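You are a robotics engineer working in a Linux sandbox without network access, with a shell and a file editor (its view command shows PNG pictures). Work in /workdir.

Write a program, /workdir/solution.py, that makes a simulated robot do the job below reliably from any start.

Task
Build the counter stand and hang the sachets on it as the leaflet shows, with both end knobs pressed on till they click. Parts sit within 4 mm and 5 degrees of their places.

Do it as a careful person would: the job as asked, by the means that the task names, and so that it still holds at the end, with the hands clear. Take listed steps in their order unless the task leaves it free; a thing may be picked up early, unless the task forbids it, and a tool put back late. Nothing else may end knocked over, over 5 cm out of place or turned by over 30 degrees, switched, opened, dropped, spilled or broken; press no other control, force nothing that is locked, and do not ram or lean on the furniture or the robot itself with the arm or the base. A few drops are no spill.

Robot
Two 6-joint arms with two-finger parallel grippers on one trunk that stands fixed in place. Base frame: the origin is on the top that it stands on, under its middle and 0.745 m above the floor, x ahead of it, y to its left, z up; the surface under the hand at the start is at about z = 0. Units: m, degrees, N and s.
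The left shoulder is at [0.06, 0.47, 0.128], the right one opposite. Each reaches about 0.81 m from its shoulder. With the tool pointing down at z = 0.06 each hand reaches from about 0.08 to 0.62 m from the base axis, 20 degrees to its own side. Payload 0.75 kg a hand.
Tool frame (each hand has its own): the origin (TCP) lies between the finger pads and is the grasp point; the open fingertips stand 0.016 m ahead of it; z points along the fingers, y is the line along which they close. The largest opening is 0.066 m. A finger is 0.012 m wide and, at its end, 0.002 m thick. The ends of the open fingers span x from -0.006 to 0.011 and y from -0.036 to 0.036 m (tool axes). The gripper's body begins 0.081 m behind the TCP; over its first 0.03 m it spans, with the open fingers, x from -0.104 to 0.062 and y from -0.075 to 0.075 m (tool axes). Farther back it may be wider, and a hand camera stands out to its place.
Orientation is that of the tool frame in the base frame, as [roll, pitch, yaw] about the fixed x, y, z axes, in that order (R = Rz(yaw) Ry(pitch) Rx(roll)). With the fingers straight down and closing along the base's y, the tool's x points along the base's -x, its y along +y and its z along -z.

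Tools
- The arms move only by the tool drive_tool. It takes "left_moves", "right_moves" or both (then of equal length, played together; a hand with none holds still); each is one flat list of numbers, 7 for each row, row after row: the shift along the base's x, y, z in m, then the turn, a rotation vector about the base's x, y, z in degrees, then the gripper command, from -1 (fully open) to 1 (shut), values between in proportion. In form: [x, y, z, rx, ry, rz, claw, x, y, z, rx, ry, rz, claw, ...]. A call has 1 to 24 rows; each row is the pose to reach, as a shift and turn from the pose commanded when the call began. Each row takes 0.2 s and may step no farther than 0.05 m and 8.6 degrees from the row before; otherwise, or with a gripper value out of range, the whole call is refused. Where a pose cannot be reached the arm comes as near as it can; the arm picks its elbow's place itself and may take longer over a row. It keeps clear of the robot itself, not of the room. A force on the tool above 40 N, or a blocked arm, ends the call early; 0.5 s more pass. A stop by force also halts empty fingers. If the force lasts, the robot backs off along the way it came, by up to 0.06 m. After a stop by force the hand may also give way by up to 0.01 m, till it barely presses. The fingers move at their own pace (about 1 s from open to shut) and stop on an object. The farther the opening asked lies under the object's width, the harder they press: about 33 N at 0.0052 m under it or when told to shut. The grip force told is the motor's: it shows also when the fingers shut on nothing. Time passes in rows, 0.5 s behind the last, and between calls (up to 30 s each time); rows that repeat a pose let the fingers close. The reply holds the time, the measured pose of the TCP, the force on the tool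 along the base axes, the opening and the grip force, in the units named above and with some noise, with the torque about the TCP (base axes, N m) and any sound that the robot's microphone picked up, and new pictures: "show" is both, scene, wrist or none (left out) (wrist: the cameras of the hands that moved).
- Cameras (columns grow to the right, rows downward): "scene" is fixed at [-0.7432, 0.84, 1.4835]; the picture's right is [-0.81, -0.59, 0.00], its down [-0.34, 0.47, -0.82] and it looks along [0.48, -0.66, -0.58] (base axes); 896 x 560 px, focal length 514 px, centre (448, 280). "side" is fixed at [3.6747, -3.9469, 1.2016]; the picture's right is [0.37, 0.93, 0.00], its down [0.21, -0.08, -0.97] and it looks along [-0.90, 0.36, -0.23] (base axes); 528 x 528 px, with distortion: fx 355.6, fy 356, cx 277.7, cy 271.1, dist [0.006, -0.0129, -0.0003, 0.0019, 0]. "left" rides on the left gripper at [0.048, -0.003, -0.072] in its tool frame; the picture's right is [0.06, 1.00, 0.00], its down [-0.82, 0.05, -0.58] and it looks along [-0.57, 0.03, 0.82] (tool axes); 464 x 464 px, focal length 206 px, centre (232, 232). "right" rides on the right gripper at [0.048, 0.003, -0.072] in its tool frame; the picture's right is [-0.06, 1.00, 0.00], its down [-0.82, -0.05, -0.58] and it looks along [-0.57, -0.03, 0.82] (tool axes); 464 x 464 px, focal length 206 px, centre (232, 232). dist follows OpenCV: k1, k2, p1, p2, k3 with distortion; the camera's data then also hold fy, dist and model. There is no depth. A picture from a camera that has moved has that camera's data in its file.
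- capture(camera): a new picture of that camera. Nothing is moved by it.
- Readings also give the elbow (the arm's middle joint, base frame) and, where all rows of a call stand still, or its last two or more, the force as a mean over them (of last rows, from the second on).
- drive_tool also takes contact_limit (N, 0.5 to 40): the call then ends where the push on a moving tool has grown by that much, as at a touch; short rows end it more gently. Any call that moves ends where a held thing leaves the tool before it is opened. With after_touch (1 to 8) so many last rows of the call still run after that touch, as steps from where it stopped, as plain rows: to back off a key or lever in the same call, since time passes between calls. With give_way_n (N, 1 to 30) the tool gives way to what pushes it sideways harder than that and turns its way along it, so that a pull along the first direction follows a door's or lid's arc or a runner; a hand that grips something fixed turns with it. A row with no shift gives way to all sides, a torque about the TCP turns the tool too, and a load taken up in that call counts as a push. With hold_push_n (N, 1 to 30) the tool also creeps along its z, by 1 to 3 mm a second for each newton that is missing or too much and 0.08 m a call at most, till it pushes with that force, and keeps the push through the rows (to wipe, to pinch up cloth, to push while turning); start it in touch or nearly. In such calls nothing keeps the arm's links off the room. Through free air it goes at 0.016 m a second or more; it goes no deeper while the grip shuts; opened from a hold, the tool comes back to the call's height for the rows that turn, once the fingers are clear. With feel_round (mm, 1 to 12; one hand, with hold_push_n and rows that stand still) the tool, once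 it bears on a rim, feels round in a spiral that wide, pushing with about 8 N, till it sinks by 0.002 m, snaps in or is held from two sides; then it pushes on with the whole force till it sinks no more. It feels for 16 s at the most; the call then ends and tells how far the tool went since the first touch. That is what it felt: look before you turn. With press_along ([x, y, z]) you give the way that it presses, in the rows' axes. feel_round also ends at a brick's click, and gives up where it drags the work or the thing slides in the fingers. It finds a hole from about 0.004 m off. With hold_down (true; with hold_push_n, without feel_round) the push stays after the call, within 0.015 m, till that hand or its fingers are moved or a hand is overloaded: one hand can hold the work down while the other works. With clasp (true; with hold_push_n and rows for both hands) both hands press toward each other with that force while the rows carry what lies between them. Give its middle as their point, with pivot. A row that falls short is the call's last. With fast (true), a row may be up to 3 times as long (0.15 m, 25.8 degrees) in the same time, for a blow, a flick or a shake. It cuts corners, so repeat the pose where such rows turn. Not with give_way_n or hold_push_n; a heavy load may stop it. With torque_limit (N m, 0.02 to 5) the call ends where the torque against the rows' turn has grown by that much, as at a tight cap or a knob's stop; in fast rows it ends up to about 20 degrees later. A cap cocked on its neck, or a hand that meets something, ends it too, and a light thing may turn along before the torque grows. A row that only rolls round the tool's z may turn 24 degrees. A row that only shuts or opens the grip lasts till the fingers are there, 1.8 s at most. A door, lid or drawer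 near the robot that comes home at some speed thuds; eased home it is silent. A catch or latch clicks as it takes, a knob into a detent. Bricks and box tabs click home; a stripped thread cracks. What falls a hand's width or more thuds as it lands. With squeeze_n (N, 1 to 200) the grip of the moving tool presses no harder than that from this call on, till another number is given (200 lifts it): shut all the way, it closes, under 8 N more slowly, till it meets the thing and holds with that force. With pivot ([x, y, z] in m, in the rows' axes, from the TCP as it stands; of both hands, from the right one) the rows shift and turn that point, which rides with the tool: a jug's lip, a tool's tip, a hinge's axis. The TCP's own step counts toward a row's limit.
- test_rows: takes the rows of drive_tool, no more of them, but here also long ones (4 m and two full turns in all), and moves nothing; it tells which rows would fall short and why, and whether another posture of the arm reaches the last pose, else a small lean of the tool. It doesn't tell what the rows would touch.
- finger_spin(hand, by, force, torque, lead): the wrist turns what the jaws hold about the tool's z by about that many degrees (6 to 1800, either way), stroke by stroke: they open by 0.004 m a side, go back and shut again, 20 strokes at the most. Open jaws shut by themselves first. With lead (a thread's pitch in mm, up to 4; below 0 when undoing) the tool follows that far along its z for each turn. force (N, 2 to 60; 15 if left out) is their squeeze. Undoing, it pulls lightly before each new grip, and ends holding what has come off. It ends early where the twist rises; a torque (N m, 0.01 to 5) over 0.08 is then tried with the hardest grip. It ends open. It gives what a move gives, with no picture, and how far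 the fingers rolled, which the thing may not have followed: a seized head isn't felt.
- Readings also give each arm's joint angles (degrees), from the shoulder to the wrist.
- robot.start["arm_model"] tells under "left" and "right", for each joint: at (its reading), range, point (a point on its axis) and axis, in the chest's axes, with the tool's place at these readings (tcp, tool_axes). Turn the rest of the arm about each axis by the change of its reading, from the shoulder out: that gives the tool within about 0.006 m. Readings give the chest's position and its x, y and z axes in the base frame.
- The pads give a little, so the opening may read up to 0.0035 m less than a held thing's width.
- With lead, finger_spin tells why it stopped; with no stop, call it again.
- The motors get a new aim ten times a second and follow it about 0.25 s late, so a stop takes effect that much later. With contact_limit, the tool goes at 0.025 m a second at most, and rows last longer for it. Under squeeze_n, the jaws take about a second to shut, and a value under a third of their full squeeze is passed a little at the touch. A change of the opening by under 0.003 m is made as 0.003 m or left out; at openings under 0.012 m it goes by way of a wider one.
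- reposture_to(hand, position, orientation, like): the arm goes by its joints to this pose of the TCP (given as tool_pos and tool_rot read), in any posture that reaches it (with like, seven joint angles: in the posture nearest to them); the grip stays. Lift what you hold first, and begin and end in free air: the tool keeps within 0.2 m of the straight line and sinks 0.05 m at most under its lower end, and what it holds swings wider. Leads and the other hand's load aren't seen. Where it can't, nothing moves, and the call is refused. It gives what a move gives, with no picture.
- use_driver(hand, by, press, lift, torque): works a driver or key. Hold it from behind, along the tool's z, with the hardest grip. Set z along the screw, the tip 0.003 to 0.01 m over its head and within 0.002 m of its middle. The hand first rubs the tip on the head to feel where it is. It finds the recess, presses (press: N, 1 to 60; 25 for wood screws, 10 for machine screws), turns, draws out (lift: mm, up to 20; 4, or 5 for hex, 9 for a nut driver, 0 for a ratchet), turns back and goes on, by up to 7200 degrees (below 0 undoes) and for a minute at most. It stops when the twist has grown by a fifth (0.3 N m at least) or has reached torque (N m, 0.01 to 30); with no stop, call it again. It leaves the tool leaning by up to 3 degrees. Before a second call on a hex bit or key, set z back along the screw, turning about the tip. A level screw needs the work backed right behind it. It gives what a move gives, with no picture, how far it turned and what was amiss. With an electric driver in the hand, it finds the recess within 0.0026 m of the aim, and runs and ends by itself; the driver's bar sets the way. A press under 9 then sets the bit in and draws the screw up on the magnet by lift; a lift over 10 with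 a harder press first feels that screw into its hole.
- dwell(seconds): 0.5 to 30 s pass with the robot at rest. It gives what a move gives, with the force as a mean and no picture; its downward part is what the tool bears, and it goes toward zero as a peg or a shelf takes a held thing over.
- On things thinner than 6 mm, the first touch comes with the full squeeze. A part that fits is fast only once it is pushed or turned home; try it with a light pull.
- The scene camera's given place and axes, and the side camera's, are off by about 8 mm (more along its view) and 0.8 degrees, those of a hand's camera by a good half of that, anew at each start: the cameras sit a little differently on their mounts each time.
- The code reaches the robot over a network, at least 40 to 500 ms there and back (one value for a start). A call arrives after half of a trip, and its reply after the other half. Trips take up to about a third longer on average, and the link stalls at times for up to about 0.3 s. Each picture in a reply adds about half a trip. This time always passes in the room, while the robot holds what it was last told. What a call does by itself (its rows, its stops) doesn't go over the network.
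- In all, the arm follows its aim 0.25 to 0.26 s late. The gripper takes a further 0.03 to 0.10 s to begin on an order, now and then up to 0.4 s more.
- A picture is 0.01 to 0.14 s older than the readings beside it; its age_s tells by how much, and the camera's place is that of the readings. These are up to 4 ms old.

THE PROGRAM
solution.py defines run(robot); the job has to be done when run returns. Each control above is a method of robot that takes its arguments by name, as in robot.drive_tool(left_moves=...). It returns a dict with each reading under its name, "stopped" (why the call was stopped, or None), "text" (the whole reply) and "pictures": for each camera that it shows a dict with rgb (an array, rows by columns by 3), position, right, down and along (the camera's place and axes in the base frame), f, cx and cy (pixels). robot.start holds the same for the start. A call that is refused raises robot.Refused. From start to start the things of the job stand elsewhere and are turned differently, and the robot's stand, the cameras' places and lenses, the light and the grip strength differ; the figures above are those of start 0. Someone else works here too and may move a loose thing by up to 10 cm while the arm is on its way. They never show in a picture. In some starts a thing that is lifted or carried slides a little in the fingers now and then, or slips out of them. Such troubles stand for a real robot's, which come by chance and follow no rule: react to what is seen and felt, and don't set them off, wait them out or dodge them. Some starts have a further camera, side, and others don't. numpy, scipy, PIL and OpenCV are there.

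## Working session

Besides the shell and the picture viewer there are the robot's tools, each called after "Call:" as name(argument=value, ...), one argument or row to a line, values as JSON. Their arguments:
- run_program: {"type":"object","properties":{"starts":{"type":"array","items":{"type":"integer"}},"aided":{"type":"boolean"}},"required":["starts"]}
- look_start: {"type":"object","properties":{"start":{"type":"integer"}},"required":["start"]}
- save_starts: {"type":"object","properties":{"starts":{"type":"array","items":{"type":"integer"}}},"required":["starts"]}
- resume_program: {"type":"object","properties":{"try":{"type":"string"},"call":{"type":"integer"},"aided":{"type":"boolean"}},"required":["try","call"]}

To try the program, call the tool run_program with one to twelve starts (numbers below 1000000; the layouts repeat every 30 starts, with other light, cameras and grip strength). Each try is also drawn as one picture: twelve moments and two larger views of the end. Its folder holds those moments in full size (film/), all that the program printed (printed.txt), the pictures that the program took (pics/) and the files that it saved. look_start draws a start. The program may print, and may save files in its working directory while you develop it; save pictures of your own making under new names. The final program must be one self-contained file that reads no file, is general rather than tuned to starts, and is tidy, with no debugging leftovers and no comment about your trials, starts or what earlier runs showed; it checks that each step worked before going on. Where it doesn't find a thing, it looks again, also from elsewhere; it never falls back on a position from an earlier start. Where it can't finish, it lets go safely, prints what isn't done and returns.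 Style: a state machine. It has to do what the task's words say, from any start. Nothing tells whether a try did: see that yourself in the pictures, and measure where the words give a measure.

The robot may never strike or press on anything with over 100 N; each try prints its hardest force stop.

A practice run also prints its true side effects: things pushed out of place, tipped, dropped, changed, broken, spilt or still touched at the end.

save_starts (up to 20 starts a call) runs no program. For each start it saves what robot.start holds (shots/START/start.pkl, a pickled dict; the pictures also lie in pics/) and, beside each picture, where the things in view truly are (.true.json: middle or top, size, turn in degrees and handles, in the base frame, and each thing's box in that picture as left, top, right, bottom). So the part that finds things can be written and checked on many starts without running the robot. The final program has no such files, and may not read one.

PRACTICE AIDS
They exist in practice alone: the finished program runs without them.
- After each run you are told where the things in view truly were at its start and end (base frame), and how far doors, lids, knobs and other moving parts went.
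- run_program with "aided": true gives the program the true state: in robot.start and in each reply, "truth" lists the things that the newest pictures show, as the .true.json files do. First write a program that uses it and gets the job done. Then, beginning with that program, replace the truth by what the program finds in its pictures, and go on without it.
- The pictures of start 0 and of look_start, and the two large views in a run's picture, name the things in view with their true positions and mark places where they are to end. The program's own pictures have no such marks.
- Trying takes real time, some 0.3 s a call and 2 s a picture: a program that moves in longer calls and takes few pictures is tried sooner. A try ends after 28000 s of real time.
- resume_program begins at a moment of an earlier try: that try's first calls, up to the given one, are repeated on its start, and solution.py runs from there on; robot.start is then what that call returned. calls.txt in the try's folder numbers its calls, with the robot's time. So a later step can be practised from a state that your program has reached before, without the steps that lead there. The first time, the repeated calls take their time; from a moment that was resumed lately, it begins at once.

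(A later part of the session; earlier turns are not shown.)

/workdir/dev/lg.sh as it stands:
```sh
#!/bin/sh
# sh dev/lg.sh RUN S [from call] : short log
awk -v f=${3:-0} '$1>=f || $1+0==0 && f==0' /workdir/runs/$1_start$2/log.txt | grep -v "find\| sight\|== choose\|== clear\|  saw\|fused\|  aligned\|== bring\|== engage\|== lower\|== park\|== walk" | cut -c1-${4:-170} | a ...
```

```bash
cd /workdir && cat src/55_detect.py | sed -n 1,330p
```

```text
# ----------------------------------------------------------------------------
# Finding things.  The views vote on the paint of each cell above the bench;
# shapes are tried on the votes, and the likely ones are fitted to the edges.
# ----------------------------------------------------------------------------
CELL, LEVEL, PAD = 4 * MM, 7 * MM, 64
GRID_LOW, GRID_SIZE = np.array([-0.06, -0.72, 0.003]), np.array([186, 361, 22])
VOTED = ("red", "orange", "yellow", "green", "blue", "purple", "black", "grey", "chrome", "white", "wood")
KIT = ((TRAY, "white", 2), (FOOT, "grey", 1), (RAIL, "red", 2), (HEADER, "yellow", 1),
       (SACHET, "orange", 2), (SACHET, "green", 2), (SACHET, "blue", 2), (SACHET, "purple", 2),
       (POST, "black", 2), (POST, "chrome", 2), (KNOB, "gold", 2))
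RESTS = {TRAY: [0], FOOT: [0], RAIL: [0], HEADER: [0, 100], SACHET: [0, 91], POST: [0, 90], KNOB: [0, 90]}   # tilts


def solids(things):
    return [thing for thing in things if thing.shape is not TRAY]


def clear_pixels(view, known=()):
    """Where the picture shows something below the camera that is neither a hand nor a known thing."""
    height, width = view.rgb.shape[:2]
    rays = view.rays(np.mgrid[0:width:8, 0:height:8].T.reshape(-1, 2) + 3.5)
    clear = (rays[:, 2] < -0.15) & ~hidden(view, view.eye + rays)
    clear = cv2.erode(clear.astype(np.uint8).reshape(math.ceil(height / 8), -1), np.ones((2, 2), np.uint8))
    clear = np.ascontiguousarray(np.kron(clear, np.ones((8, 8), np.uint8))[:height, :width])
    for thing in solids(known):
        for piece in thing.shape.pieces:
            pixels, depth = view.project(apply(thing.T, piece))
            if depth.min() > 0.02:
                hull = cv2.convexHull(np.rint(pixels).astype(np.int32))
                cv2.polylines(cv2.fillConvexPoly(clear, hull, 0), [hull], True, 0, 3)
    return clear


def cell_of(points):
    return np.rint((points - GRID_LOW) / (CELL, CELL, LEVEL)).astype(int)


def flattened(view, image, z, fine=1, flags=cv2.INTER_NEAREST):
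    """An image of the view, laid on the grid's plane at height z, with `fine` pixels to a cell."""
    K = np.array([[view.f, 0, view.centre[0]], [0, view.f, view.centre[1]], [0, 0, 1]]) @ view.R.T
    H = K @ np.column_stack([CELL / fine * EY, CELL / fine * EX, np.r_[GRID_LOW[:2], z] - view.eye])
    return cv2.warpPerspective(image, H, tuple(fine * GRID_SIZE[1::-1]), flags=flags | cv2.WARP_INVERSE_MAP)


SPOTS = GRID_LOW[:2] + CELL * np.moveaxis(np.indices(GRID_SIZE[:2]), 0, -1)       # x and y of each column
ROBOT_FEET = ((norm(SPOTS) < 0.05) | (norm(np.abs(SPOTS) - SHOULDER["left"][:2]) < 0.1)
              | (SPOTS[..., 0] < np.where(np.abs(SPOTS[..., 1]) > SHOULDER["left"][1], 0.135, 0.02)))


class Votes:
    """For each cell, the share of the views that see each paint there."""

    def __init__(self, views, known=()):
        self.views, self.clear = views, [clear_pixels(view, known) for view in views]
        tally = np.zeros((GRID_SIZE[2], GRID_SIZE[0], GRID_SIZE[1], 3), np.int32)      # a byte for each paint
        for view, clear in zip(views, self.clear):
            hsv = to_hsv(view.rgb * (view.gain / 255))
            marks = np.dstack([4 * likeness(paint, hsv) + 0.5 for paint in VOTED] + [np.full(hsv.shape[:2], 4)])
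            marks = np.ascontiguousarray(marks.astype(np.uint8) * clear[..., None]).view(np.int32)
            for level, z in enumerate(GRID_LOW[2] + LEVEL * np.arange(GRID_SIZE[2])):
                if z < view.eye[2] - 0.02:
                    tally[level] += flattened(view, marks, z)
        self.tally = tally.view(np.uint8).transpose(1, 2, 0, 3)

    def share(self, paint):
        paint = "yellow" if paint == "gold" else paint
        return self.tally[..., VOTED.index(paint)] / (self.tally[..., -1] + np.float32(3))

    @functools.lru_cache(4)
    def grain(self, z):
        """At height z, how the views' edges run: complex numbers of twice the angle across them, two to a cell."""
        lines, count = 0, 1.0
        for view, clear in zip(self.views, self.clear):
            image = flattened(view, np.log(view.rgb * view.gain + 60), z, 2, cv2.INTER_LINEAR)
            seen = cv2.erode(flattened(view, clear, z, 2), np.ones((3, 3), np.uint8)) * (z < view.eye[2] - 0.05)
            slope = cv2.Sobel(image, -1, 0, 1) + 1j * cv2.Sobel(image, -1, 1, 0)
            lines, count = lines + seen * np.sum(slope ** 2, 2) / (np.sum(np.abs(slope) ** 2, 2) + 0.4), count + seen
        return lines / count

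    def lined(self, z, pattern):
        """For each column, how well the edges around it at height z run as pattern(x + iy) has them."""
        kernel = pattern((np.arange(-36, 37)[:, None] + 1j * np.arange(-36, 37)) * CELL / 2)
        score = sum(cv2.filter2D(part(self.grain(z)), -1, part(kernel)) for part in (np.real, np.imag))
        return ndimage.maximum_filter(score, 2)[::2, ::2] / np.abs(kernel).sum()


def ring_pattern(around):
    """The top flange of a standing post."""
    return np.exp(-((np.abs(around) - 15 * MM) / (2 * MM)) ** 2 + 2j * np.angle(around))


def streak_pattern(yaw, around):
    """The shaft of a lying post, from the post's middle; its flanges lie across it."""
    along, across = (part(around * np.exp(-1j * yaw)) for part in (np.real, np.imag))
    shaft = (np.abs(along + 15 * MM) < 48 * MM) & (np.abs(across) < 11 * MM)
    beyond = (np.abs(along + 75 * MM) < 9 * MM) & (np.abs(across) < 15 * MM)
    return (1.5 * beyond - shaft) * np.exp(2j * yaw)


def resting(shape, tilt):
    """The shape's pose when it lies tilted so on z = 0, with its middle over the origin."""
    T = pose(R=axis_rot(1, tilt * DEG))
    lowest = 0 if tilt == 0 else apply(T, shape.corners)[:, 2].min()
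    return shifted(T, -np.r_[apply(T, shape.middle)[:2], lowest])


@functools.lru_cache(None)
def template(shape, tilt):
    """Points on a resting shape's paint, and points of free air around it."""
    T, draw = resting(shape, tilt), np.random.default_rng(0)
    painted = shape.depth(shape.cloud)[:len(shape.painted_planes)].min(0) < 0.5 * MM
    inner = apply(T, shape.cloud[painted])
    inner = inner[inner[:, 2] > min(5 * MM, inner[:, 2].mean())]
    count = round(60 + 12000 * shape.radius ** 2)
    around = inner[draw.integers(len(inner), size=60 * count)] + draw.normal(size=(60 * count, 3)) * (0.012, 0.012, 0.004)
    around = around[around[:, 2] < inner[:, 2].max() + (6 * MM if shape.radius < 0.1 else 0)]
    around = around[(cKDTree(apply(T, shape.cloud)).query(around)[0] > 7 * MM) & (around[:, 2] > 0)
                    & (shape.depth(apply(inv(T), around)).min(0) > 0)]
    return inner[draw.choice(len(inner), count)], around[:count]


def peaks(scores, spots, most, apart):
    """Indices of the highest scores that lie well apart."""
    scores, found = scores.copy(), []
    while len(found) < most and len(scores) and scores.max() > 0.06:
        found.append(scores.argmax())
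        scores[norm(spots - spots[found[-1]]) < apart] = 0
    return found


def proposals(votes, shape, colour, tilt, where, ground, most):
    """The likeliest poses of a thing that rests with a tilt."""
    if shape is POST and tilt == 0:
        scores = np.maximum(*(votes.lined(base + POST_SHOULDER - MM, ring_pattern) for base in (0, TRAY_TOP)))[where]
        return [pose(np.r_[SPOTS[where][i], ground[where][i]]) for i in peaks(scores, SPOTS[where], most, 0.025)]
    share = votes.share(colour)
    if colour == "white":
        share = share - 0.5 * votes.share("wood")
    if colour == "chrome":
        share = share + votes.share("white") * (cv2.dilate(ground, disc(0.012)) == 0)[..., None]
    share = np.pad(share, ((PAD, PAD), (PAD, PAD), (0, 4)))
    steps, flat = np.array(share.strides) // share.itemsize, share.ravel()
    stride = 3 if shape is TRAY else 2 if shape.radius > 0.1 else 1
    inner, around = template(shape, tilt)
    level = cell_of(np.median(inner, 0))[2]
    near = ndimage.maximum_filter(share[PAD:-PAD, PAD:-PAD, level:level + 2].max(2), 11 if shape is RAIL else 3) * where
    cells = np.argwhere(near[::stride, ::stride] > 0.25) * stride
    cells = cells[np.argsort(-near[tuple(cells.T)])[:5000]]
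    spots, bases = SPOTS[tuple(cells.T)], ground[tuple(cells.T)]
    origin = (cells + PAD) @ steps[:2] + np.rint(bases / LEVEL).astype(int)
    turns = 1 if tilt == 0 and shape.symmetry == ROUND else 60 if stride > 1 else 24
    yaws = np.arange(turns // (2 if tilt == 0 and shape.symmetry == 2 else 1)) * 2 * math.pi / turns

    def mean(points, yaw):
        offsets = cell_of(points @ axis_rot(2, yaw).T + GRID_LOW * (1, 1, 0)) @ steps
        return flat[origin[:, None] + offsets].mean(1)

    scores = np.array([mean(inner, yaw) - 0.8 * mean(around, yaw) for yaw in yaws])
    if colour == "chrome":
        streaks = [votes.lined(TRAY_TOP + 12 * MM, functools.partial(streak_pattern, yaw))[tuple(cells.T)] for yaw in yaws]
        scores = 0.5 * scores + 1.5 * np.array(streaks)
    distinct = []
    for i in peaks(scores.max(0), spots, 6 * most, 0.25 if shape is TRAY else min(0.4 * shape.radius + 0.01, 0.03)):
        thing = Thing(shape, colour, flat_pose(*spots[i], bases[i], yaws[scores[:, i].argmax()]) @ resting(shape, tilt))
        if len(distinct) < most and all(overlap(thing, other) < 0.4 for other in distinct):
            distinct.append(thing)
    return [thing.T for thing in distinct]


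def best_views(thing, views, most=7):
    """The views that show the thing largest, from as many sides as can be."""
    points = apply(thing.T, thing.shape.cloud[::len(thing.shape.cloud) // 24])
    sights = np.array([thing.middle - view.eye for view in views])
    worth = np.array([np.mean(view.inside(*view.project(points), 6) & ~hidden(view, points)) for view in views])
    worth, chosen = worth / np.maximum(norm(sights), 0.15), []
    while len(chosen) < most and worth.max() > 0.3:
        chosen.append(worth.argmax())
        worth = worth * (1 - 0.5 * np.maximum(unit(sights) @ unit(sights[chosen[-1]]), 0) ** 16)
        worth[chosen] = 0
    return [views[i] for i in chosen]


def end_for_end(shape, T):
    """The pose with the paint in the same place, but turned half round."""
    paint = np.vstack(shape.pieces[:len(shape.painted_planes)])
    return turned(T, axis_rot(2, math.pi), apply(T, (paint.min(0) + paint.max(0)) / 2))


def overlap(a, b):
    """The share of the smaller thing that lies within the other."""
    a, b = sorted((a, b), key=lambda thing: thing.shape.radius)
    if norm(a.middle - b.middle) > a.shape.radius + b.shape.radius:
        return 0.0
    return np.mean(b.shape.depth(apply(inv(b.T) @ a.T, a.shape.cloud[::5])).min(0) < 2 * MM)


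def loose_freedom(shape, reach=1.0, rest=1.0):
    """How a loose thing may lie otherwise than believed: `reach` is for its place, `rest` for its height and tilt."""
    tilt = (1.0 if shape.radius > 0.1 else 4.0) * DEG
    return freedom(4 * MM * reach, 3 * MM * rest, tilt * rest, reach * min(4 * MM / shape.radius, 15 * DEG))


def ground_map(things):
    return np.maximum(*(top * covered([thing for thing in things if thing.shape is shape and not thing.lost])
                        for shape, top in ((TRAY, TRAY_TOP), (FOOT, FOOT_TOP))))


def on_map(grid, points):
    cells = np.clip(cell_of(points)[..., :2], 0, GRID_SIZE[:2] - 1)
    return grid[cells[..., 0], cells[..., 1]]


def plausible(thing, where, ground):
    """Whether the thing lies on the bench, neither sunk into it nor afloat."""
    cloud = thing.cloud()[::3]
    height = np.percentile(cloud[:, 2] - on_map(ground, cloud), 2)
    return on_map(where, cloud).mean() > 0.8 and -6 * MM < height < 16 * MM


def merit(thing, result, views, others):
    """How well a fit explains the views: by the edges, by the paint, by a bar's ends and by the foot's lettering."""
    match = paint_match(thing, thing.T, views, others) / (0.27 if thing.shape is SACHET else 0.5)
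    score = result.score * result.count / (result.count + 15) * min(1, match) ** 2
    if thing.shape is FOOT:
        lettering = paint_samples(Thing(FOOT, "yellow", thing.T), thing.T, FOOT_LETTERING, views, others)
        return score * (0.85 + min(np.mean(np.r_[0, lettering]), 0.15))
    return score * (1 if thing.shape not in (RAIL, HEADER) or ends_match(thing, thing.T, views, others) else 0.7)


def detect(votes, shape, colour, count, known, where):
    """Up to `count` things of a kind besides the known ones, each with a score."""
    ground, solid = ground_map(known), solids(known)
    ground *= shape is not TRAY
    tried, vacant = [], where & ~covered([thing for thing in solid if thing.shape in (RAIL, HEADER, POST)])
    vacant &= cv2.erode(where.astype(np.uint8), disc(0.024 if shape is POST else 0.008)) > 0
    for tilt, base in itertools.product(RESTS[shape], np.unique(ground)):
        most = count + {POST: 5, SACHET: 2, TRAY: 0}.get(shape, 1)
        for T in proposals(votes, shape, colour, tilt, vacant & (ground == base), ground, most):
            thing = Thing(shape, colour, T)
            if any(overlap(thing, other) > 0.4 for other in solid):
                continue
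            views = best_views(thing, votes.views)
            turns, free = 6 if shape is SACHET and tilt == 0 else 1, loose_freedom(shape)
            fits = [fit(thing, T @ flat_pose(0, 0, 0, math.pi * k / turns), views, free, solid) for k in range(turns)]
            best = max(fits, key=lambda f: f.score)
            again = [best.T] if tilt == 0 and shape.symmetry != 1 else [best.T, end_for_end(shape, best.T)]
            for result in [best] + [fit(thing, T, views, free, solid) for T in again]:
                thing = Thing(shape, colour, result.T)
                if plausible(thing, where, ground):
                    tried.append((merit(thing, result, views, solid), thing))
    found = []
    for score, thing in sorted(tried, key=lambda t: -t[0]):
        if len(found) < count and all(overlap(thing, other) < 0.25 for other in [*solid, *(f[1] for f in found)]):
            found.append((score, thing))
    return found


def edge_terms(things, views, known):
    """What the things' outlines say about the arm parameters, with the things' own poses left free."""
    size = len(ArmModel.SIGMA)
    H, g = np.zeros((2 * size, 2 * size)), np.zeros(2 * size)
    jacobians = np.zeros((len(views), 6, 2 * size))
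    for jacobian, view in zip(jacobians, views):
        at = HANDS.index(view.hand) * size
        jacobian[:, at:at + size] = camera_jacobian(view)
    eyes, steps = np.array([view.eye for view in views]), []
    for thing in things:
        trace = Trace(thing, thing.T, views, known, 6, most=60)
        if trace.count < 20:
            continue
        weight, miss = trace.match(np.zeros(6), 2.0)
        weight *= 0.25 / (1 + (miss / 1.2) ** 2)
        across, turning = trace.J[:, :3], trace.J[:, 3:]
        by_camera = -np.hstack([across, turning + np.cross(trace.about - eyes[trace.owner], across)])
        A = np.hstack([(by_camera[:, None] @ jacobians[trace.owner])[:, 0], trace.J])
        base = thing.T[2, 3] - TRAY_TOP * (thing.T[2, 3] > TRAY_TOP / 2 and thing.shape not in (TRAY, FOOT))
        level = thing.shape in (TRAY, FOOT, RAIL) and thing.T[2, 2] > math.cos(1.5 * DEG)
        off = np.r_[0, 0, base, np.cross(EZ, thing.T[:3, 2])] * level
        prior = np.r_[0.02, 0.02, [0.4 * MM, 0.1 * DEG, 0.1 * DEG] if level else [0.02, 0.2, 0.2], 0.2] ** -2.0
        full, slope = A.T * weight @ A, -A.T @ (weight * miss)
        own, mixed = np.linalg.inv(full[-6:, -6:] + np.diag(prior)), full[:-6, -6:]
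        own_slope = slope[-6:] + prior * off
        H += full[:-6, :-6] - mixed @ own @ mixed.T
        g += slope[:-6] - mixed @ own @ own_slope
        steps.append((thing, trace.about, -own @ own_slope, -own @ mixed.T))
    return (H, g), steps


def refine(bundle, things, rounds):
    """Fits the arm models to the features and to the things' outlines together."""
    def parameters():
        return np.concatenate([bundle.models[hand].params for hand in HANDS])

    for _ in range(rounds):
        extra, steps = edge_terms(things, bundle.views, things)
        before = parameters()
        bundle.step(0.7, extra)
        for thing, about, own, by_arms in steps:
            thing.T = nudged(thing.T, own + by_arms @ (parameters() - before), about)


def disc(radius):
    size = 2 * round(radius / CELL) + 1
    return cv2.getStructuringElement(cv2.MORPH_ELLIPSE, (size, size))


def covered(things, margin=0.0):
    """Which columns lie under or within `margin` of the things."""
    mask = np.zeros(GRID_SIZE[:2], np.uint8)
    for thing in things:
        corners = (apply(thing.T, thing.shape.corners)[:, :2] - GRID_LOW[:2]) / CELL
        cv2.fillConvexPoly(mask, cv2.convexHull(np.rint(corners[:, ::-1]).astype(np.int32)), 1)
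    return cv2.dilate(mask, disc(margin)) > 0


def worktop(votes, things):
    """The columns over the bench top and the trays, where loose things can be."""
    bare = (votes.share("wood")[..., 0] > 0.4) | covered(things, CELL) | ROBOT_FEET
    bare = cv2.morphologyEx(bare.astype(np.uint8), cv2.MORPH_OPEN, disc(0.008))
    labels = ndimage.label(cv2.morphologyEx(bare, cv2.MORPH_CLOSE, disc(0.07)))[0]
    return (labels == np.bincount(labels[labels > 0]).argmax()) & ~ROBOT_FEET
```

```bash
cd /workdir && cat src/60_room.py
```

```text
# ----------------------------------------------------------------------------
# Keeping clear.  An arm is a set of balls, everything else a cloud of points.
# ----------------------------------------------------------------------------
def finger_balls():
    """Balls (x, y, z, radius) of the finger on the +y side, its pad at y = 0."""
    heights, halves, thicknesses = np.array(FINGER[::-1], float).T
    balls = []
    for z in (13.5, 8, 2, -5, -13, -23, -35, -50, -67):
        half, radius = np.interp(z, heights, halves), max(np.interp(z, heights, thicknesses) / 2, 1.5)
        balls += [(FINGER_X / MM + x, radius, z, radius) for x in np.linspace(radius - half, half - radius, 3)]
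    return np.array(balls) * MM


FINGER_BALLS = finger_balls()
BODY_BALLS = np.array([(x, y, -90, 18) for x in (-9, 9) for y in np.linspace(-62, 62, 7)]
                      + [(x, 0, -120, 33) for x in (-5, -30, -55, -77, -98)]
                      + [(x, 0, -86, 19) for x in (32, 50)]
                      + [(0, 0, z, 46) for z in (-160, -185, -210)]) * MM
LINK_RADIUS = 0.045
ROAM = np.array([30, 30, 30, 25, 30, 40]) * DEG     # how far a random path may stray beyond its ends
SPHERE = unit(box(*[(-1, 0, 1)] * 3)[np.arange(27) != 13])
ROBOT_BODY = [rod((0, 0, 0), (0, 0, 0.09), 0.05), rod((0, 0, 0.09), (-0.16, 0, 0.58), 0.03),
              *[rod(shoulder * (1, 1, 0), shoulder + 0.012 * EZ, 0.062) for shoulder in SHOULDER.values()],
              *[box((-0.04, 0.162), (side * 0.368, side * 0.66), (0, 0.092)) for side in (1, -1)]]     # what the arms won't enter


def hand_balls(opening):
    finger = FINGER_BALLS + (0, opening / 2, 0, 0)
    return np.vstack([finger, finger * (1, -1, 1, 1), BODY_BALLS])


def arm_balls(arm, q, opening, laden):
    """Centres and radii of the balls of an arm at a stack of joint vectors."""
    balls = hand_balls(opening)
    if laden and arm.held:
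        points = apply(arm.grip, thinned(arm.held.shape.cloud, 12 * MM))
        balls = np.vstack([balls, np.column_stack([points, np.full(len(points), 2 * MM)])])
    elbow, wrist, tool = arm.model.limbs(q)
    along = np.linspace(0, 1, 7)[:, None]
    links = np.concatenate([elbow[:, None] + along * (wrist - elbow)[:, None],
                            elbow[:, None] + along[1:3] * (SHOULDER[arm.hand] - elbow)[:, None]], 1)
    centres = balls[:, :3] @ tool[:, :3, :3].swapaxes(1, 2) + tool[:, None, :3, 3]
    return np.concatenate([centres, links], 1), np.r_[balls[:, 3], np.full(links.shape[1], LINK_RADIUS)]


def arm_cloud(arm, q, opening):
    centres, radii = arm_balls(arm, np.atleast_2d(q), opening, True)
    return thinned((centres[:, :, None] + (radii[:, None, None] + 5 * MM) * SPHERE).reshape(-1, 3), 5 * MM)


def strain(q):
    """How awkward postures are; infinite out of reach."""
    room = np.minimum(q - JOINT_LOW, JOINT_HIGH - q)
    cost = (np.sum(np.maximum(1 - room / (22 * DEG), 0) ** 2, -1) + 2 * np.maximum(1 - q[..., 4] / (30 * DEG), 0) ** 2
            + 0.12 * q[..., 3] ** 2 + 0.04 * q[..., 5] ** 2)
    return np.where((room.min(-1) > 2 * DEG) & (q[..., 4] > 10 * DEG), cost, np.inf)


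class Room:
    """What one arm has to keep clear of."""
    FAR = 0.09

    def __init__(self, arm, clouds, ground=np.full(ROBOT_FEET.shape, -1.0)):
        self.arm, self.ground, self.tree = arm, ground, cKDTree(np.vstack(clouds), balanced_tree=False)

    def gaps(self, q, opening, laden=False):
        """The least clearance of the arm at each of a stack of joint vectors."""
        centres, radii = arm_balls(self.arm, q, opening, laden)
        near = np.minimum(self.tree.query(centres, eps=0.1, distance_upper_bound=self.FAR)[0], self.FAR)
        above = centres[..., 2] - on_map(self.ground, centres) + 6 * MM
        return (np.minimum(near, above) - radii).min(-1)

    def costs(self, tools, opening, wanted=7 * MM, least=0.0):
        """How ill the hand fits each row of tool poses; infinite where it does not."""
        q = self.arm.model.rough_joints(tools)
        cost = strain(q).max(-1)
        fits = np.isfinite(cost) & (np.ptp(q, axis=-2).max(-1) < 150 * DEG)
        gaps = np.zeros(cost.shape)
        if fits.any():
            gaps[fits] = self.gaps(q[fits].reshape(-1, 6), opening).reshape(-1, q.shape[-2]).min(1)
        return np.where(gaps > least, cost + 3 * np.maximum(1 - gaps / wanted, 0) ** 2, np.inf)

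    def exits(self, q, opening):
        """Straight ways out from a posture, each with the clearance at its end."""
        T = self.arm.model.tool(q)
        home = unit((SHOULDER[self.arm.hand] - T[:3, 3]) * (1, 1, 0))
        found = [(q[None], self.gaps(q[None], opening, True)[0])]
        for way in (EZ, unit(EZ + home), -T[:3, 2], unit(0.4 * EZ + home), unit(0.5 * EZ - EX)):
            path = self.arm.model.joints(pose(T[:3, 3] + np.outer(np.arange(21) * 0.01, way), T[:3, :3]))
            path = path[:np.argmin(np.r_[True, np.isfinite(strain(path[1:])), False])]
            path[0] = q
            gaps = self.gaps(path, opening, True)
            free = np.minimum.accumulate(gaps) > min(gaps[0] - 2 * MM, 8 * MM)
            found += [(path[:n + 1], gaps[n]) for n in (3, 6, 10, 15, 20) if n < len(path) and free[n]]
        return found

    def reach(self, a, b, opening, margin):
        """How far the joints can go from a straight toward b."""
        path = divided([a, b], 2.5 * DEG)
        for first in range(1, len(path), 6):
            blocked = self.gaps(path[first:first + 6], opening, True) <= margin
            if blocked.any():
                return path[first + blocked.argmax() - 1]
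        return b

    def grown(self, starts, goals, opening, margin):
        """The corners of a clear path from one of the starts to one of the goals, found by two random trees."""
        ends, draw = np.array([*starts, *goals, rest_joints(self.arm)]), np.random.default_rng(0)
        low = np.maximum(ends.min(0) - ROAM, np.minimum(ends.min(0), JOINT_LOW + (0, 0, 0, 0, 130 * DEG, 0)))
        high = np.minimum(ends.max(0) + ROAM, np.maximum(ends.max(0), JOINT_HIGH - (0, 0, 30 * DEG, 0, 10 * DEG, 0)))
        trees = [[[q] for q in starts], [[q] for q in goals]]       # each node is the list of corners from its root
        for turn in range(500):
            aim, tips = draw.uniform(low, high), {}
            for side in (turn % 2, 1 - turn % 2):
                branch = trees[side][joint_length(np.array([node[-1] for node in trees[side]]), aim).argmin()]
                tip = self.reach(branch[-1], aim, opening, margin)
                tips[side], met, aim = branch + [tip], tip is aim, tip
                if joint_length(branch[-1], tip) > 4 * DEG:
                    trees[side].append(tips[side])
            if met:
                corners = tips[0] + tips[1][-2::-1]
                kept = [0]
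                while kept[-1] < len(corners) - 1:
                    kept.append(next(k for k in range(len(corners) - 1, kept[-1], -1) if k == kept[-1] + 1
                                     or self.reach(corners[kept[-1]], corners[k], opening, margin) is corners[k]))
                return np.array(corners)[kept]
        return None

    def route(self, start, goal, opening, thorough=True):
        """Joint paths, each with its clearance, that lead one after the other to the goal; None if there are none."""
        def lifted(q, by):
            return np.clip(q + by * DEG * np.array([0, -1, 0.3, 0, 0.5, 0]), JOINT_LOW, JOINT_HIGH)

        def legs(out, corners, back):
            parts = [out, *np.stack([corners[:-1], corners[1:]], 1), back[::-1]]
            return [(part, self.gaps(divided(part, 4 * DEG), opening, True).min()) for part in parts if len(part) > 1]

        ways, rest = [], rest_joints(self.arm)
        exits = self.exits(start, opening), self.exits(goal, opening)
        for (out, out_gap), (back, back_gap) in itertools.product(*exits):
            a, b = out[-1], back[-1]
            for via in ([], [lifted((a + b) / 2, 15)], [lifted(a, 20), lifted(b, 20)], [rest], [lifted(rest, 20)]):
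                corners = np.array([a, *via, b])
                cost = joint_length(corners[:-1], corners[1:]).sum() + 0.03 * (len(out) + len(back)) + 0.2 * len(via)
                ways.append((cost, min(out_gap, back_gap), out, corners, back))
        ways.sort(key=lambda way: way[0])
        for margin in (0.028, 0.018, 0.009, 0.005)[:3 + thorough]:
            for _, _, out, corners, back in [way for way in ways if way[1] > margin][:100]:
                path = divided(corners, 2.5 * DEG)
                if all(self.gaps(part, opening, True).min() > margin for part in (path[::5], path)):
                    return legs(out, corners, back)
            roots = [{path[-1].tobytes(): path for path, clearance in side if clearance > margin} for side in exits]
            if thorough and margin < 0.02 and all(roots):
                corners = self.grown(*([path[-1] for path in side.values()] for side in roots), opening, margin)
                if corners is not None:
                    return legs(roots[0][corners[0].tobytes()], corners, roots[1][corners[-1].tobytes()])
        return None


def joint_length(a, b):
    return np.abs(b - a) @ (1, 1, 1, 0.4, 0.5, 0.3)


def rest_joints(arm):
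    side = np.sign(SHOULDER[arm.hand][1])
    return ik(arm.hand, pose((0.26, 0.4 * side, 0.28), hand_axes(-20 * DEG * side)))
```

```bash
cd /workdir && ls runs/026_start12/ runs/026_start12/film | head -40; sh dev/lg.sh 026 12 100 150 | head -150
```

```text
runs/026_start12/:
c
calls.txt
err.txt
film
film.png
log.txt
pics
printed.txt
s
solution.py

runs/026_start12/film:
00_0s.png
01_29s.png
02_97s.png
03_123s.png
04_179s.png
05_228s.png
06_326s.png
07_411s.png
08_574s.png
09_710s.png
10_944s.png
11_996s.png
 p [-0.3 0.7 1.9] 0.18; 104 entry [-0.5 -0.6 0.9] 0.50; 107 home [-0.5 -0.1 1.5] 0.26;
107 263 == release
109 267 == check 111 left [-0.2 -0.2 1.2] 0.41;
111 267 == pick right black post step 2, black post lean 0 cost 0.00 117 grip 8.80 9.00 [0.1 -0.2 -0.4]; p [-0.2 0.6 -0.5] 0.27; 133 entry [-0.3 -0.4 -0.1] 0.28; 136 home [0.4 0.2 1.3] 0.73;
136 306 == release
138 311 == check 140 left [-0.3 0.0 1.3] 0.38;
140 311 == pick left red rail step 3, red rail lean 28 cost 0.55
145 321 PRINT Trouble: the red rail is not where it was
145 321 == recover
145 321 == search
154 344 == pick left red rail step 3, red rail lean 28 cost 0.56
159 357 PRINT Trouble: the red rail is not where it was
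159 357 == recover
159 357 == search
168 380 == pick left red rail step 3, red rail lean 28 cost 0.81 174 grip 29.40 30.00 [0.4 -0.1 -0.3]; p [-0.2 -0.1 -2.5 -0.2 -0.2 -4.3] 0.46; p [-1.0 -0.6 -2.3 -0.8 -0.6 -4.2] 0.47; p [0.3 -0.6 -1.2 0.0 -0.6 -1.5] 0.12; 196 entry [0.1 -0.5 -0.1 0.5 -0.5 -1.6] 0.44; 199 entry [-0.2 -0.3 -0.4 0.7 -0.3 -0.4] 0.16; 202 home [-0.7 0.7 0.9 -0.5 0.7 0.7] 0.25;
202 426 == release
204 431 == check 206 left [0.3 0.7 0.6 0.7 0.7 0.4] 0.51;
206 431 == pick left orange sachet step 4, orange sachet lean 0 cost 0.96 213 grip 1.80 3.00 [0.1 -0.5 1.1]; p [-1.1 -0.2 0.7] 0.20; 231 entry [0.3 0.6 0.9] 0.20; 234 home [0.1 -0.4 0.5] 0.16;
234 484 == release
236 488 == check 238 left [-0.3 -0.1 0.6] 0.71;
238 488 == pick right green sachet step 4, green sachet lean 0 cost 1.09 246 grip 1.40 3.00 [-0.1 0.2 -0.1]; p [-1.0 0.5 0.4] 0.07; 262 entry [-0.6 -1.7 -0.5] 0.43; 265 home [-0.9 0.2 -0.2] 0.20;
265 540 == release
267 544 == check 269 left [-1.4 -0.2 -0.9] 0.42;
269 544 == pick right blue sachet step 4, blue sachet lean 0 cost 1.08 276 grip 1.40 3.00 [0.4 0.0 0.1]; p [-0.6 0.6 0.8] 0.24; 291 entry [-0.0 -0.6 1.4] 0.13; 294 home [-0.6 0.1 0.5] 0.20;
294 581 == release
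296 585 == check 298 left [-1.4 -0.4 -0.3] 0.81;
298 585 == pick right purple sachet step 4, purple sachet lean 0 cost 1.05 304 grip 1.80 3.00 [0.3 0.1 -0.3]; p [-0.4 0.0 0.8] 0.10; 318 entry [-0.3 1.1 -0.2] 0.43; 321 home [-0.5 0.4 0.1] 0.16;
321 618 == release
323 622 == check 325 left [-1.1 -0.0 1.3] 0.68;
325 622 == inspect
328 628 inspect step 4, orange sachet True [-1.4 1.1 -1.1] 1.87
328 628 inspect step 4, green sachet True [-2.2 1.8 -0.8] 1.50
331 632 inspect step 4, blue sachet True [-0.8 0.8 0.6] 1.04
331 632 inspect step 4, purple sachet True [-0.9 -0.4 1.3] 1.61
331 632 == pick left chrome post step 5, chrome post lean 15 cost 0.10 337 grip 8.80 9.00 [-0.1 -1.1 0.4];
340 650 REPLY drive_tool heard: thud stopped in row 6 (left hand): the held thing left the tool; the commanded pose is now the measured one
340 650 PRINT Trouble: the move was stopped: stopped in row 6 (left hand): the held thing left the tool; the commanded pose is now the measured one
340 650 == recover
341 652 == search
351 673 == search
378 742 == search
408 832 == search
438 919 == pick right chrome post step 5, chrome post lean 60 cost 1.87 445 grip 16.80 17.40 [-0.0 0.5 -0.0]; p [-1.3 -0.2 0.5] 0.16; p [0.5 0.1 1.2] 0.28; 464 entry [0.6 -0.7 0.6] 0.07; 467 home [1.3 -0.0 0.4] 0.55;
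467 979 == release
469 984 == check 471 left [0.6 -0.1 0.5] 0.53;
471 984 == finish
474 996 PRINT Not done: step 5, chrome post; step 6, red rail; step 7, purple sachet; step 7, blue sachet; step 7, green sachet; step 7, orange sachet
474 996 END real 1462.56 cpu 166.21
```

```bash
cd /workdir && grep -n "^14[0-9] \|^15[0-9] \|^16[0-9] \|^17[0-4] " runs/026_start12/log.txt | cut -c1-220 | head -70
```

```text
194:140 311   saw r stand 0.79 44 [-0.4 0.2 -1.2] 0.36
195:140 311   saw l stand 0.80 62 [0.2 -0.5 -0.6] 0.90
196:140 311   saw r black post 0.61 60 [-1.4 -0.4 -1.0] 1.26
197:140 311   saw l black post 0.82 41 [-0.3 -0.7 -0.8] 0.84
198:140 311   saw worth 101.88 3.21
199:140 311   saw l black post 0.81 34 [0.5 -1.6 -1.5] 1.04
200:140 311   saw r black post 0.62 60 [-1.3 -0.7 -0.2] 0.93
201:140 311   saw l stand 0.79 61 [0.4 -0.9 -0.9] 0.37
202:140 311   saw r stand 0.75 44 [-0.3 -0.5 -1.0] 1.17
203:140 311   saw worth 95.14 2.71
204:140 311   aligned stand [-0.1 -0.2 0.0] right [-0.4 0.2 -1.1] left [0.3 -0.3 -0.6] black post [-0.7 -0.2 -0.0]
205:140 311 left [-0.3 0.0 1.3] 0.38
206:140 311 == choose
207:140 311 == pick left red rail step 3, red rail lean 28 cost 0.55
208:143 319 sight red rail 0.60 81 0.97 [0.2 -0.3 0.5] 0.15
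209:145 321 sight red rail 0.65 66 0.86 [0.3 1.9 0.4] 0.06
210:145 321 PRINT Trouble: the red rail is not where it was
211:145 321 == recover
212:145 321 == choose
213:145 321 == search
214:154 344 sight orange sachet 0.59 205 0.92 [-0.4 -0.3 -0.3] 1.17
215:154 344 sight orange sachet 0.71 170 0.89 [0.5 -0.3 -0.0] 0.92
216:154 344 sight purple sachet 0.69 211 0.57 [-0.1 -0.5 0.6] 0.51
217:154 344 find red rail 0.65 [377.8 231.7 15.5] 0.22
218:154 344 == choose
219:154 344 == pick left red rail step 3, red rail lean 28 cost 0.56
220:157 354 sight red rail 0.61 81 0.97 [0.2 0.7 0.4] 0.15
221:159 357 sight red rail 0.66 66 0.87 [0.1 1.5 -0.5] 0.04
222:159 357 PRINT Trouble: the red rail is not where it was
223:159 357 == recover
224:159 357 == choose
225:159 357 == search
226:168 380 sight orange sachet 0.58 203 0.88 [0.0 0.2 0.5] 1.32
227:168 380 sight orange sachet 0.69 172 0.91 [0.0 0.2 0.5] 0.84
228:168 380 sight purple sachet 0.70 212 0.57 [0.3 0.4 0.3] 0.68
229:168 380 find red rail 0.63 [377.8 232.0 15.7] 0.24
230:168 380 == choose
231:168 380 == pick left red rail step 3, red rail lean 28 cost 0.81
232:170 386 sight red rail 0.74 81 0.98 [0.0 0.2 0.4] 0.06
233:172 389 sight red rail 0.71 78 1.00 [0.1 1.0 -0.9] 0.09
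234:174 393 grip 29.40 30.00 [0.4 -0.1 -0.3]
```

View /workdir/runs/026_start12/film/11_996s.png

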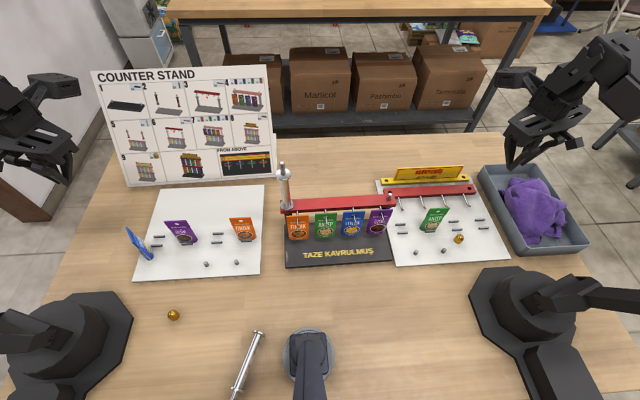

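```bash
cd /workdir && cat src/50_fit.py; python dev/sh.py 026_12 143 145 -z 230
```

```text
# ----------------------------------------------------------------------------
# Fitting.  A shape's outline is laid on the edges in one or more views.
# ----------------------------------------------------------------------------
WOOD = np.array([200, 168, 128], np.float32)
PAINTS = {      # middle hue, half its range; saturation from, to; value from, to
    "red": (3, 11, 0.40, 2, 0.25, 2), "orange": (22, 7, 0.58, 2, 0.3, 2), "yellow": (43, 9, 0.56, 2, 0.3, 2),
    "gold": (40, 9, 0.54, 2, 0.25, 2), "green": (115, 45, 0.24, 2, 0.12, 2), "blue": (220, 24, 0.28, 2, 0.12, 2),
    "purple": (290, 32, 0.26, 2, 0.12, 2), "black": (0, 999, -1, 0.5, -1, 0.4), "grey": (0, 999, -1, 0.3, -1, 0.56),
    "chrome": (0, 999, -1, 0.25, 0.4, 0.8), "white": (0, 999, -1, 0.2, 0.72, 9), "wood": (33, 8, 0.23, 0.5, 0.42, 2),
    "steel": (0, 999, -1, 0.24, -1, 0.74), "soot": (0, 999, -1, 0.36, -1, 0.55), "peach": (19, 8, 0.2, 2, 0.3, 2),
    "mint": (115, 45, 0.12, 2, 0.12, 2), "sky": (224, 26, 0.1, 2, 0.12, 2), "lilac": (295, 36, 0.1, 2, 0.12, 2),
    "lemon": (52, 18, 0.5, 2, 0.3, 2)}
GLOSSY = {"grey": "steel", "black": "soot", "yellow": "lemon"}      # how paints may look where they catch the light
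PALE = {"orange": "peach", "green": "mint", "blue": "sky", "purple": "lilac"}     # how foil looks at a grazing angle


def to_hsv(colours):
    return cv2.cvtColor(np.ascontiguousarray(colours, np.float32), cv2.COLOR_RGB2HSV)


def likeness(paint, hsv):
    """How like a paint (0..1) each colour is."""
    hue, spread, s_low, s_high, v_low, v_high = PAINTS[paint]
    h, s, v = hsv[..., 0], hsv[..., 1], hsv[..., 2]
    margins = [(spread - np.abs((h - hue + 180) % 360 - 180)) / (2 + 0.3 * spread),
               np.minimum(s - s_low, s_high - s) / 0.12, np.minimum(v - v_low, v_high - v) / 0.1]
    return np.clip(0.5 + np.minimum.reduce(margins), 0, 1)


def hidden(view, points, pieces=()):
    """Which points the view's own fingers, the other hand or the given pieces hide."""
    return (pierced(view.eye, points, finger_planes(view.tool, view.width)) & view.dark(points)
            | pierced(view.eye, points, [*view.screens, *pieces]))


def wood_samples(view, loose):
    """The picture's own colours where it shows bare bench top."""
    grid = np.mgrid[8:view.rgb.shape[1]:12, 8:view.rgb.shape[0]:12].reshape(2, -1).T
    points = view.on_plane(grid, 0)
    keep = (np.abs(points[:, 0] - 0.33) < 0.3) & (np.abs(points[:, 1]) < 0.5)
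    keep[keep] = ~hidden(view, points[keep])
    colours = view.rgb[grid[keep, 1], grid[keep, 0]].astype(np.float32).reshape(-1, 3)
    if not len(colours):
        return colours
    h, s, v = to_hsv(colours[None] * view.gain / 255)[0].T
    return colours[(np.abs(h - 33) < 6 + 12 * loose) & (np.abs(s - 0.36) < 0.1 + 0.1 * loose) & (v > 0.5 - 0.35 * loose)]


def balance(view, usual):
    """Sets the view's gains so that the bench top has the colour WOOD."""
    view.gain = usual
    samples = wood_samples(view, loose=0.4)
    if len(samples) > 60:
        view.gain = WOOD / np.median(samples, 0)
    view.dull = None


def nudged(T, twist, about):
    return shifted(turned(T, rot(twist[3:]), about), twist[:3])


def freedom(across, up, tilt, turn):
    """Independent shifts and turns of a thing, one sigma each, as columns."""
    return np.diag([across, across, up, tilt, tilt, turn])


def outline(thing, T, view, others, most):
    """Visible outline samples: points, directions along and across, weights, which are painted."""
    shape, edges = thing.shape, thing.shape.edges
    sight = edges.point - apply(inv(T), view.eye)
    index = np.flatnonzero((np.sum(edges.face * sight, 1) < 0) != (np.sum(edges.other_face * sight, 1) < 0))
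    pixels, depth = view.project(apply(T, edges.point[index]))
    across = np.cross(edges.along[index], unit(sight[index]))
    length = shape.SPACING * norm(across) * view.f / np.maximum(depth, 0.01)
    shown = view.inside(pixels, depth, 5)
    if not shown.any():
        return None
    index, across, length = index[shown], unit(across[shown]), np.minimum(length[shown], 4)
    total = np.cumsum(length)
    picks = np.unique(np.searchsorted(total, np.arange(1.0, total[-1], max(3.0, total[-1] / most))))
    index, across = index[picks], across[picks]
    across *= np.sign(np.sum(across * edges.out[index], 1))[:, None]
    rim = ~edges.other_face[index].any(1)
    probe = edges.point[index] + np.where(rim[:, None], 2.5 * MM * edges.face[index], 0.8 * MM * across)
    eye = apply(inv(T), view.eye)
    keep = ~pierced(eye, probe, shape.planes) & ~hidden(view, apply(T, probe), others)
    keep &= edges.bold[index] | ~edges.painted[index] | ~pierced(eye, probe, shape.painted_planes, 3.0)
    if not keep.any():
        return None
    index = index[keep]
    return apply(T, edges.point[index]), edges.along[index] @ T[:3, :3].T, across[keep] @ T[:3, :3].T, edges.painted[index]


def in_front(view, thing, T, others):
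    """The pieces of those other things that may hide some of this one."""
    middle, pieces = apply(T, thing.shape.middle) - view.eye, []
    for other in others:
        there = other.middle - view.eye
        spread = math.asin(min(1, thing.shape.radius / norm(middle))) + math.asin(min(1, other.shape.radius / norm(there)))
        if other is not thing and angle(middle, there) < spread:
            pieces += other.planes()
    return pieces


def painted_alike(thing, others):
    """The painted pieces of those other things that look like this one."""
    dark = ("black", "grey")
    return [planes for other in others if other is not thing and (other.colour == thing.colour or {other.colour, thing.colour} <= {*dark})
            for planes in moved_planes(other.shape.painted_planes, other.T)]


class Trace:
    """The edges that lie across a thing's outline, up to `reach` pixels to either side."""

    def __init__(self, thing, T, views, others, reach, most=90):
        self.reach, self.about = reach, apply(T, thing.shape.middle)
        steps = np.arange(-reach - 3, reach + 4)
        rows, self.owner, edges = [np.zeros((0, 6))], [], []
        for (part, there), (k, view) in itertools.product(thing.parts(T), enumerate(views)):
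            seen = outline(part, there, view, in_front(view, part, there, others), most)
            if seen is None:
                continue
            points, along, across, painted = seen
            pixels, depth = view.project(points)
            way = unit(view.project(points + 0.1 * MM * along)[0] - pixels)
            normal = np.column_stack([way[:, 1], -way[:, 0]])
            scale = np.sum((view.project(points + 0.1 * MM * across)[0] - pixels) * normal, 1) / (0.1 * MM)
            line = pixels[:, None] + (normal * np.sign(scale)[:, None])[:, None] * steps[:, None]
            strips = np.array([view.colours(line + side * way[:, None]) for side in (-1.0, 0.0, 1.0)])
            backed = painted & pierced(view.eye, points + 1.5 * MM * across, painted_alike(part, others), 9)
            edges.append(self.find_edges(strips, painted, backed, part.colour))
            rows.append(np.hstack([across, np.cross(points - self.about, across)]) * np.abs(scale)[:, None])
            self.owner += [k] * len(points)
        self.J, self.owner = np.vstack(rows), np.array(self.owner, int)
        self.count = len(self.J)
        if self.count:
            self.place, self.strength = np.concatenate(edges, 1)

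    def find_edges(self, strips, painted, backed, paint):
        """Along each strip, where the edges are and how like the outline they look; `backed` ones lie before like paint."""
        profiles = strips.mean(0)
        change, aside = norm(profiles[:, 2:] - profiles[:, :-2]), (strips[2] - strips[0])
        aside = norm(aside[:, 2:-4] + aside[:, 3:-3] + aside[:, 4:-2]) / 3
        square = 1 / (1 + (aside / (0.55 * change[:, 2:-2] + 0.01)) ** 4)
        slope = change / (0.25 + profiles[:, 1:-1].mean(2))
        before, here, after = slope[:, 1:-3], slope[:, 2:-2], slope[:, 3:-1]
        peak = (here > before) & (here >= after)
        between = 0.5 * (after - before) / np.maximum(2 * here - before - after, 1e-6) * peak
        hsv = to_hsv(profiles)
        like = np.where(painted[:, None], likeness(GLOSSY.get(paint, paint), hsv), likeness("chrome", hsv))
        outer = np.minimum(like[:, 5:-1], like[:, 6:])
        outer = np.where(backed[:, None], 0.8 - 0.6 * outer, outer)
        like = np.maximum(like, 0.7 * likeness(PALE[paint], hsv)) if paint in PALE else like
        inner = np.maximum.reduce([like[:, :-6], like[:, 1:-5], like[:, 2:-4]])
        floor = np.where(painted & (paint not in ("chrome", "grey")), 0.08, 0.35)[:, None]
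        return (np.arange(-self.reach, self.reach + 1) + between,
                peak * square * (1 - np.exp(-(here / 0.13) ** 2)) * (floor + (1 - floor) * inner * (1 - 0.85 * outer)))

    def match(self, twist, sigma):
        """Per sample, the likeliest edge after a twist: its weight and how far off it is."""
        miss = self.place - (self.J @ twist)[:, None]
        weight = self.strength * np.exp(-0.5 * (miss / sigma) ** 2)
        best = np.arange(self.count), weight.argmax(1)
        return weight[best], miss[best]

    def scores(self, twists, sigma):
        """Mean edge strength under each of many twists (rows)."""
        kernel = np.exp(-0.5 * (np.arange(-8, 9) / sigma) ** 2)
        table = np.minimum(ndimage.convolve1d(self.strength, kernel, axis=1, mode="constant"), 1)
        table = np.pad(table, ((0, 0), (1, 1))).astype(np.float32)
        column = np.clip(np.rint(twists @ self.J.T) + self.reach + 1, 0, table.shape[1] - 1).astype(np.int32)
        return table.ravel()[column + np.arange(self.count, dtype=np.int32) * table.shape[1]].mean(1)


Fit = namedtuple("Fit", "T score count rows", defaults=[None])      # rows: weighted (slopes by twist, miss)
DRAWS = np.random.default_rng(0).standard_normal((400, 6))


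def fit(thing, T, views, free, others=(), search=True):
    """The pose near T (within a few times `free`) that lays the outline best on the edges."""
    about, x = apply(T, thing.shape.middle), np.zeros(free.shape[1])
    size = norm(norm(free[:3])) + 0.6 * thing.shape.radius * norm(norm(free[3:]))
    pixels = size * max([view.f / max(norm(about - view.eye), 0.07) for view in views], default=0)
    stages = [("cloud", 1.2), ("cloud", 0.4), ("descent", 2.0), ("scan", 1.8)] if search else [("descent", 2.0)]
    for stage, spread in stages + [("descent", 1.2)]:
        reach = 5 if stage == "descent" else int(np.clip(1.8 * spread * pixels, 4, 45))
        trace = Trace(thing, nudged(T, free @ x, about), views, others, reach, 50 if stage == "cloud" else 90)
        if trace.count < 6:
            return Fit(T, 0.0, 0)
        A, step = trace.J @ free, np.zeros_like(x)
        for shrink in (1.0, 0.5, 0.25):
            if stage == "descent":
                weight, miss = trace.match(free @ step, spread * (0.5 + 0.5 * shrink))
                step += np.linalg.solve(A.T * weight @ A + np.eye(len(x)), A.T @ (weight * miss) - x - step)
                continue
            if stage == "cloud":
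                tries, sigma = spread * shrink * DRAWS[:, :len(x)], np.clip(0.22 * spread * pixels * shrink, 1, 4)
            else:
                directions = np.linalg.eigh(A.T @ A)[1].T
                tries, sigma = np.vstack([np.outer(np.linspace(-5, 5, 81) * shrink, d) for d in directions]), 1.0
            tries = np.vstack([step, step + tries])
            step = tries[np.argmax(trace.scores(tries @ free.T, sigma) - 0.003 * np.sum((x + tries) ** 2, 1))]
        x = x + step
    weight, miss = trace.match(free @ step, 1.0)
    return Fit(nudged(T, free @ x, about), float(weight.mean()), trace.count, np.column_stack([trace.J, miss]) * np.sqrt(weight)[:, None])


def twist_of(move, about):
    return np.r_[apply(move, about) - about, rotvec(move[:3, :3])]


def recentred(about, to):
    """Takes twists about one point to the same twists about another."""
    return np.block([[np.eye(3), -skew(to - about)], [np.zeros((3, 3)), np.eye(3)]])


def fused(sightings, count):
    """The unknowns (in sigmas) that best explain the sightings, odd ones discounted, and their covariance.

    A sighting is the twist by each unknown, the twist that was seen and the rows of its fit."""
    A = [rows[:, :6] @ slopes for slopes, _, rows in sightings]
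    b = [rows[:, :6] @ seen + rows[:, 6] for _, seen, rows in sightings]
    trust = np.ones(len(sightings))
    for _ in range(6):
        spread = np.linalg.inv(np.eye(count) + sum(t * a.T @ a for t, a in zip(trust, A)))
        x = spread @ sum((t * a.T @ v for t, a, v in zip(trust, A, b)), np.zeros(count))
        misfit = [np.sum((a @ x - v) ** 2) - np.sum(rows[:, 6] ** 2) for a, v, (_, _, rows) in zip(A, b, sightings)]
        trust = 1 / (1 + np.maximum(misfit, 0) / 12)
    return x, spread


def paint_samples(thing, T, points, views, others):
    """How like the thing's paint the views are at points of its frame; other things there or in front are left out."""
    shape, likes = thing.shape, [np.zeros(0)]
    for view in views:
        free = apply(T, points[~pierced(apply(inv(T), view.eye), points, shape.planes[len(shape.painted_planes):])])
        pixels, depth = view.project(free)
        shown = view.inside(pixels, depth) & ~hidden(view, free, in_front(view, thing, T, others))
        if shown.any():
            hsv = to_hsv(view.colours(pixels[shown][None]))
            like = likeness({**GLOSSY, **PALE}.get(thing.colour, thing.colour), hsv)
            likes.append(np.maximum(like, likeness("white", hsv))[0] if thing.colour == "chrome" else like[0])
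    return np.concatenate(likes)


def paint_match(thing, T, views, others=()):
    """How far the thing's place in the views has its paint."""
    return float(np.mean(np.r_[0, paint_samples(thing, T, thing.shape.core, views, others)]))


def ends_match(thing, T, views, others):
    """Whether a bar's paint ends where the bar does, as far as can be seen; its long edges fit wherever it slides."""
    twins = [planes for other in others if other.colour == thing.colour for planes in moved_planes(
        other.shape.planes, T if other is thing else other.T)]
    for side in (-1, 1):
        within, beyond = (box((-8, 8), side * (130 + np.array(ys)), (3, 6)) * MM for ys in ((-18, -12, -6), (10, 16, 22)))
        painted = paint_samples(thing, T, within, views, others)
        bare = np.concatenate([1 - paint_samples(thing, T, beyond[~pierced(view.eye, apply(T, beyond), twins, 9)], [view], others)
                               for view in views])
        if any(len(samples) > 3 and samples.mean() < 0.4 for samples in (painted, bare)):
            return False
    return True
```

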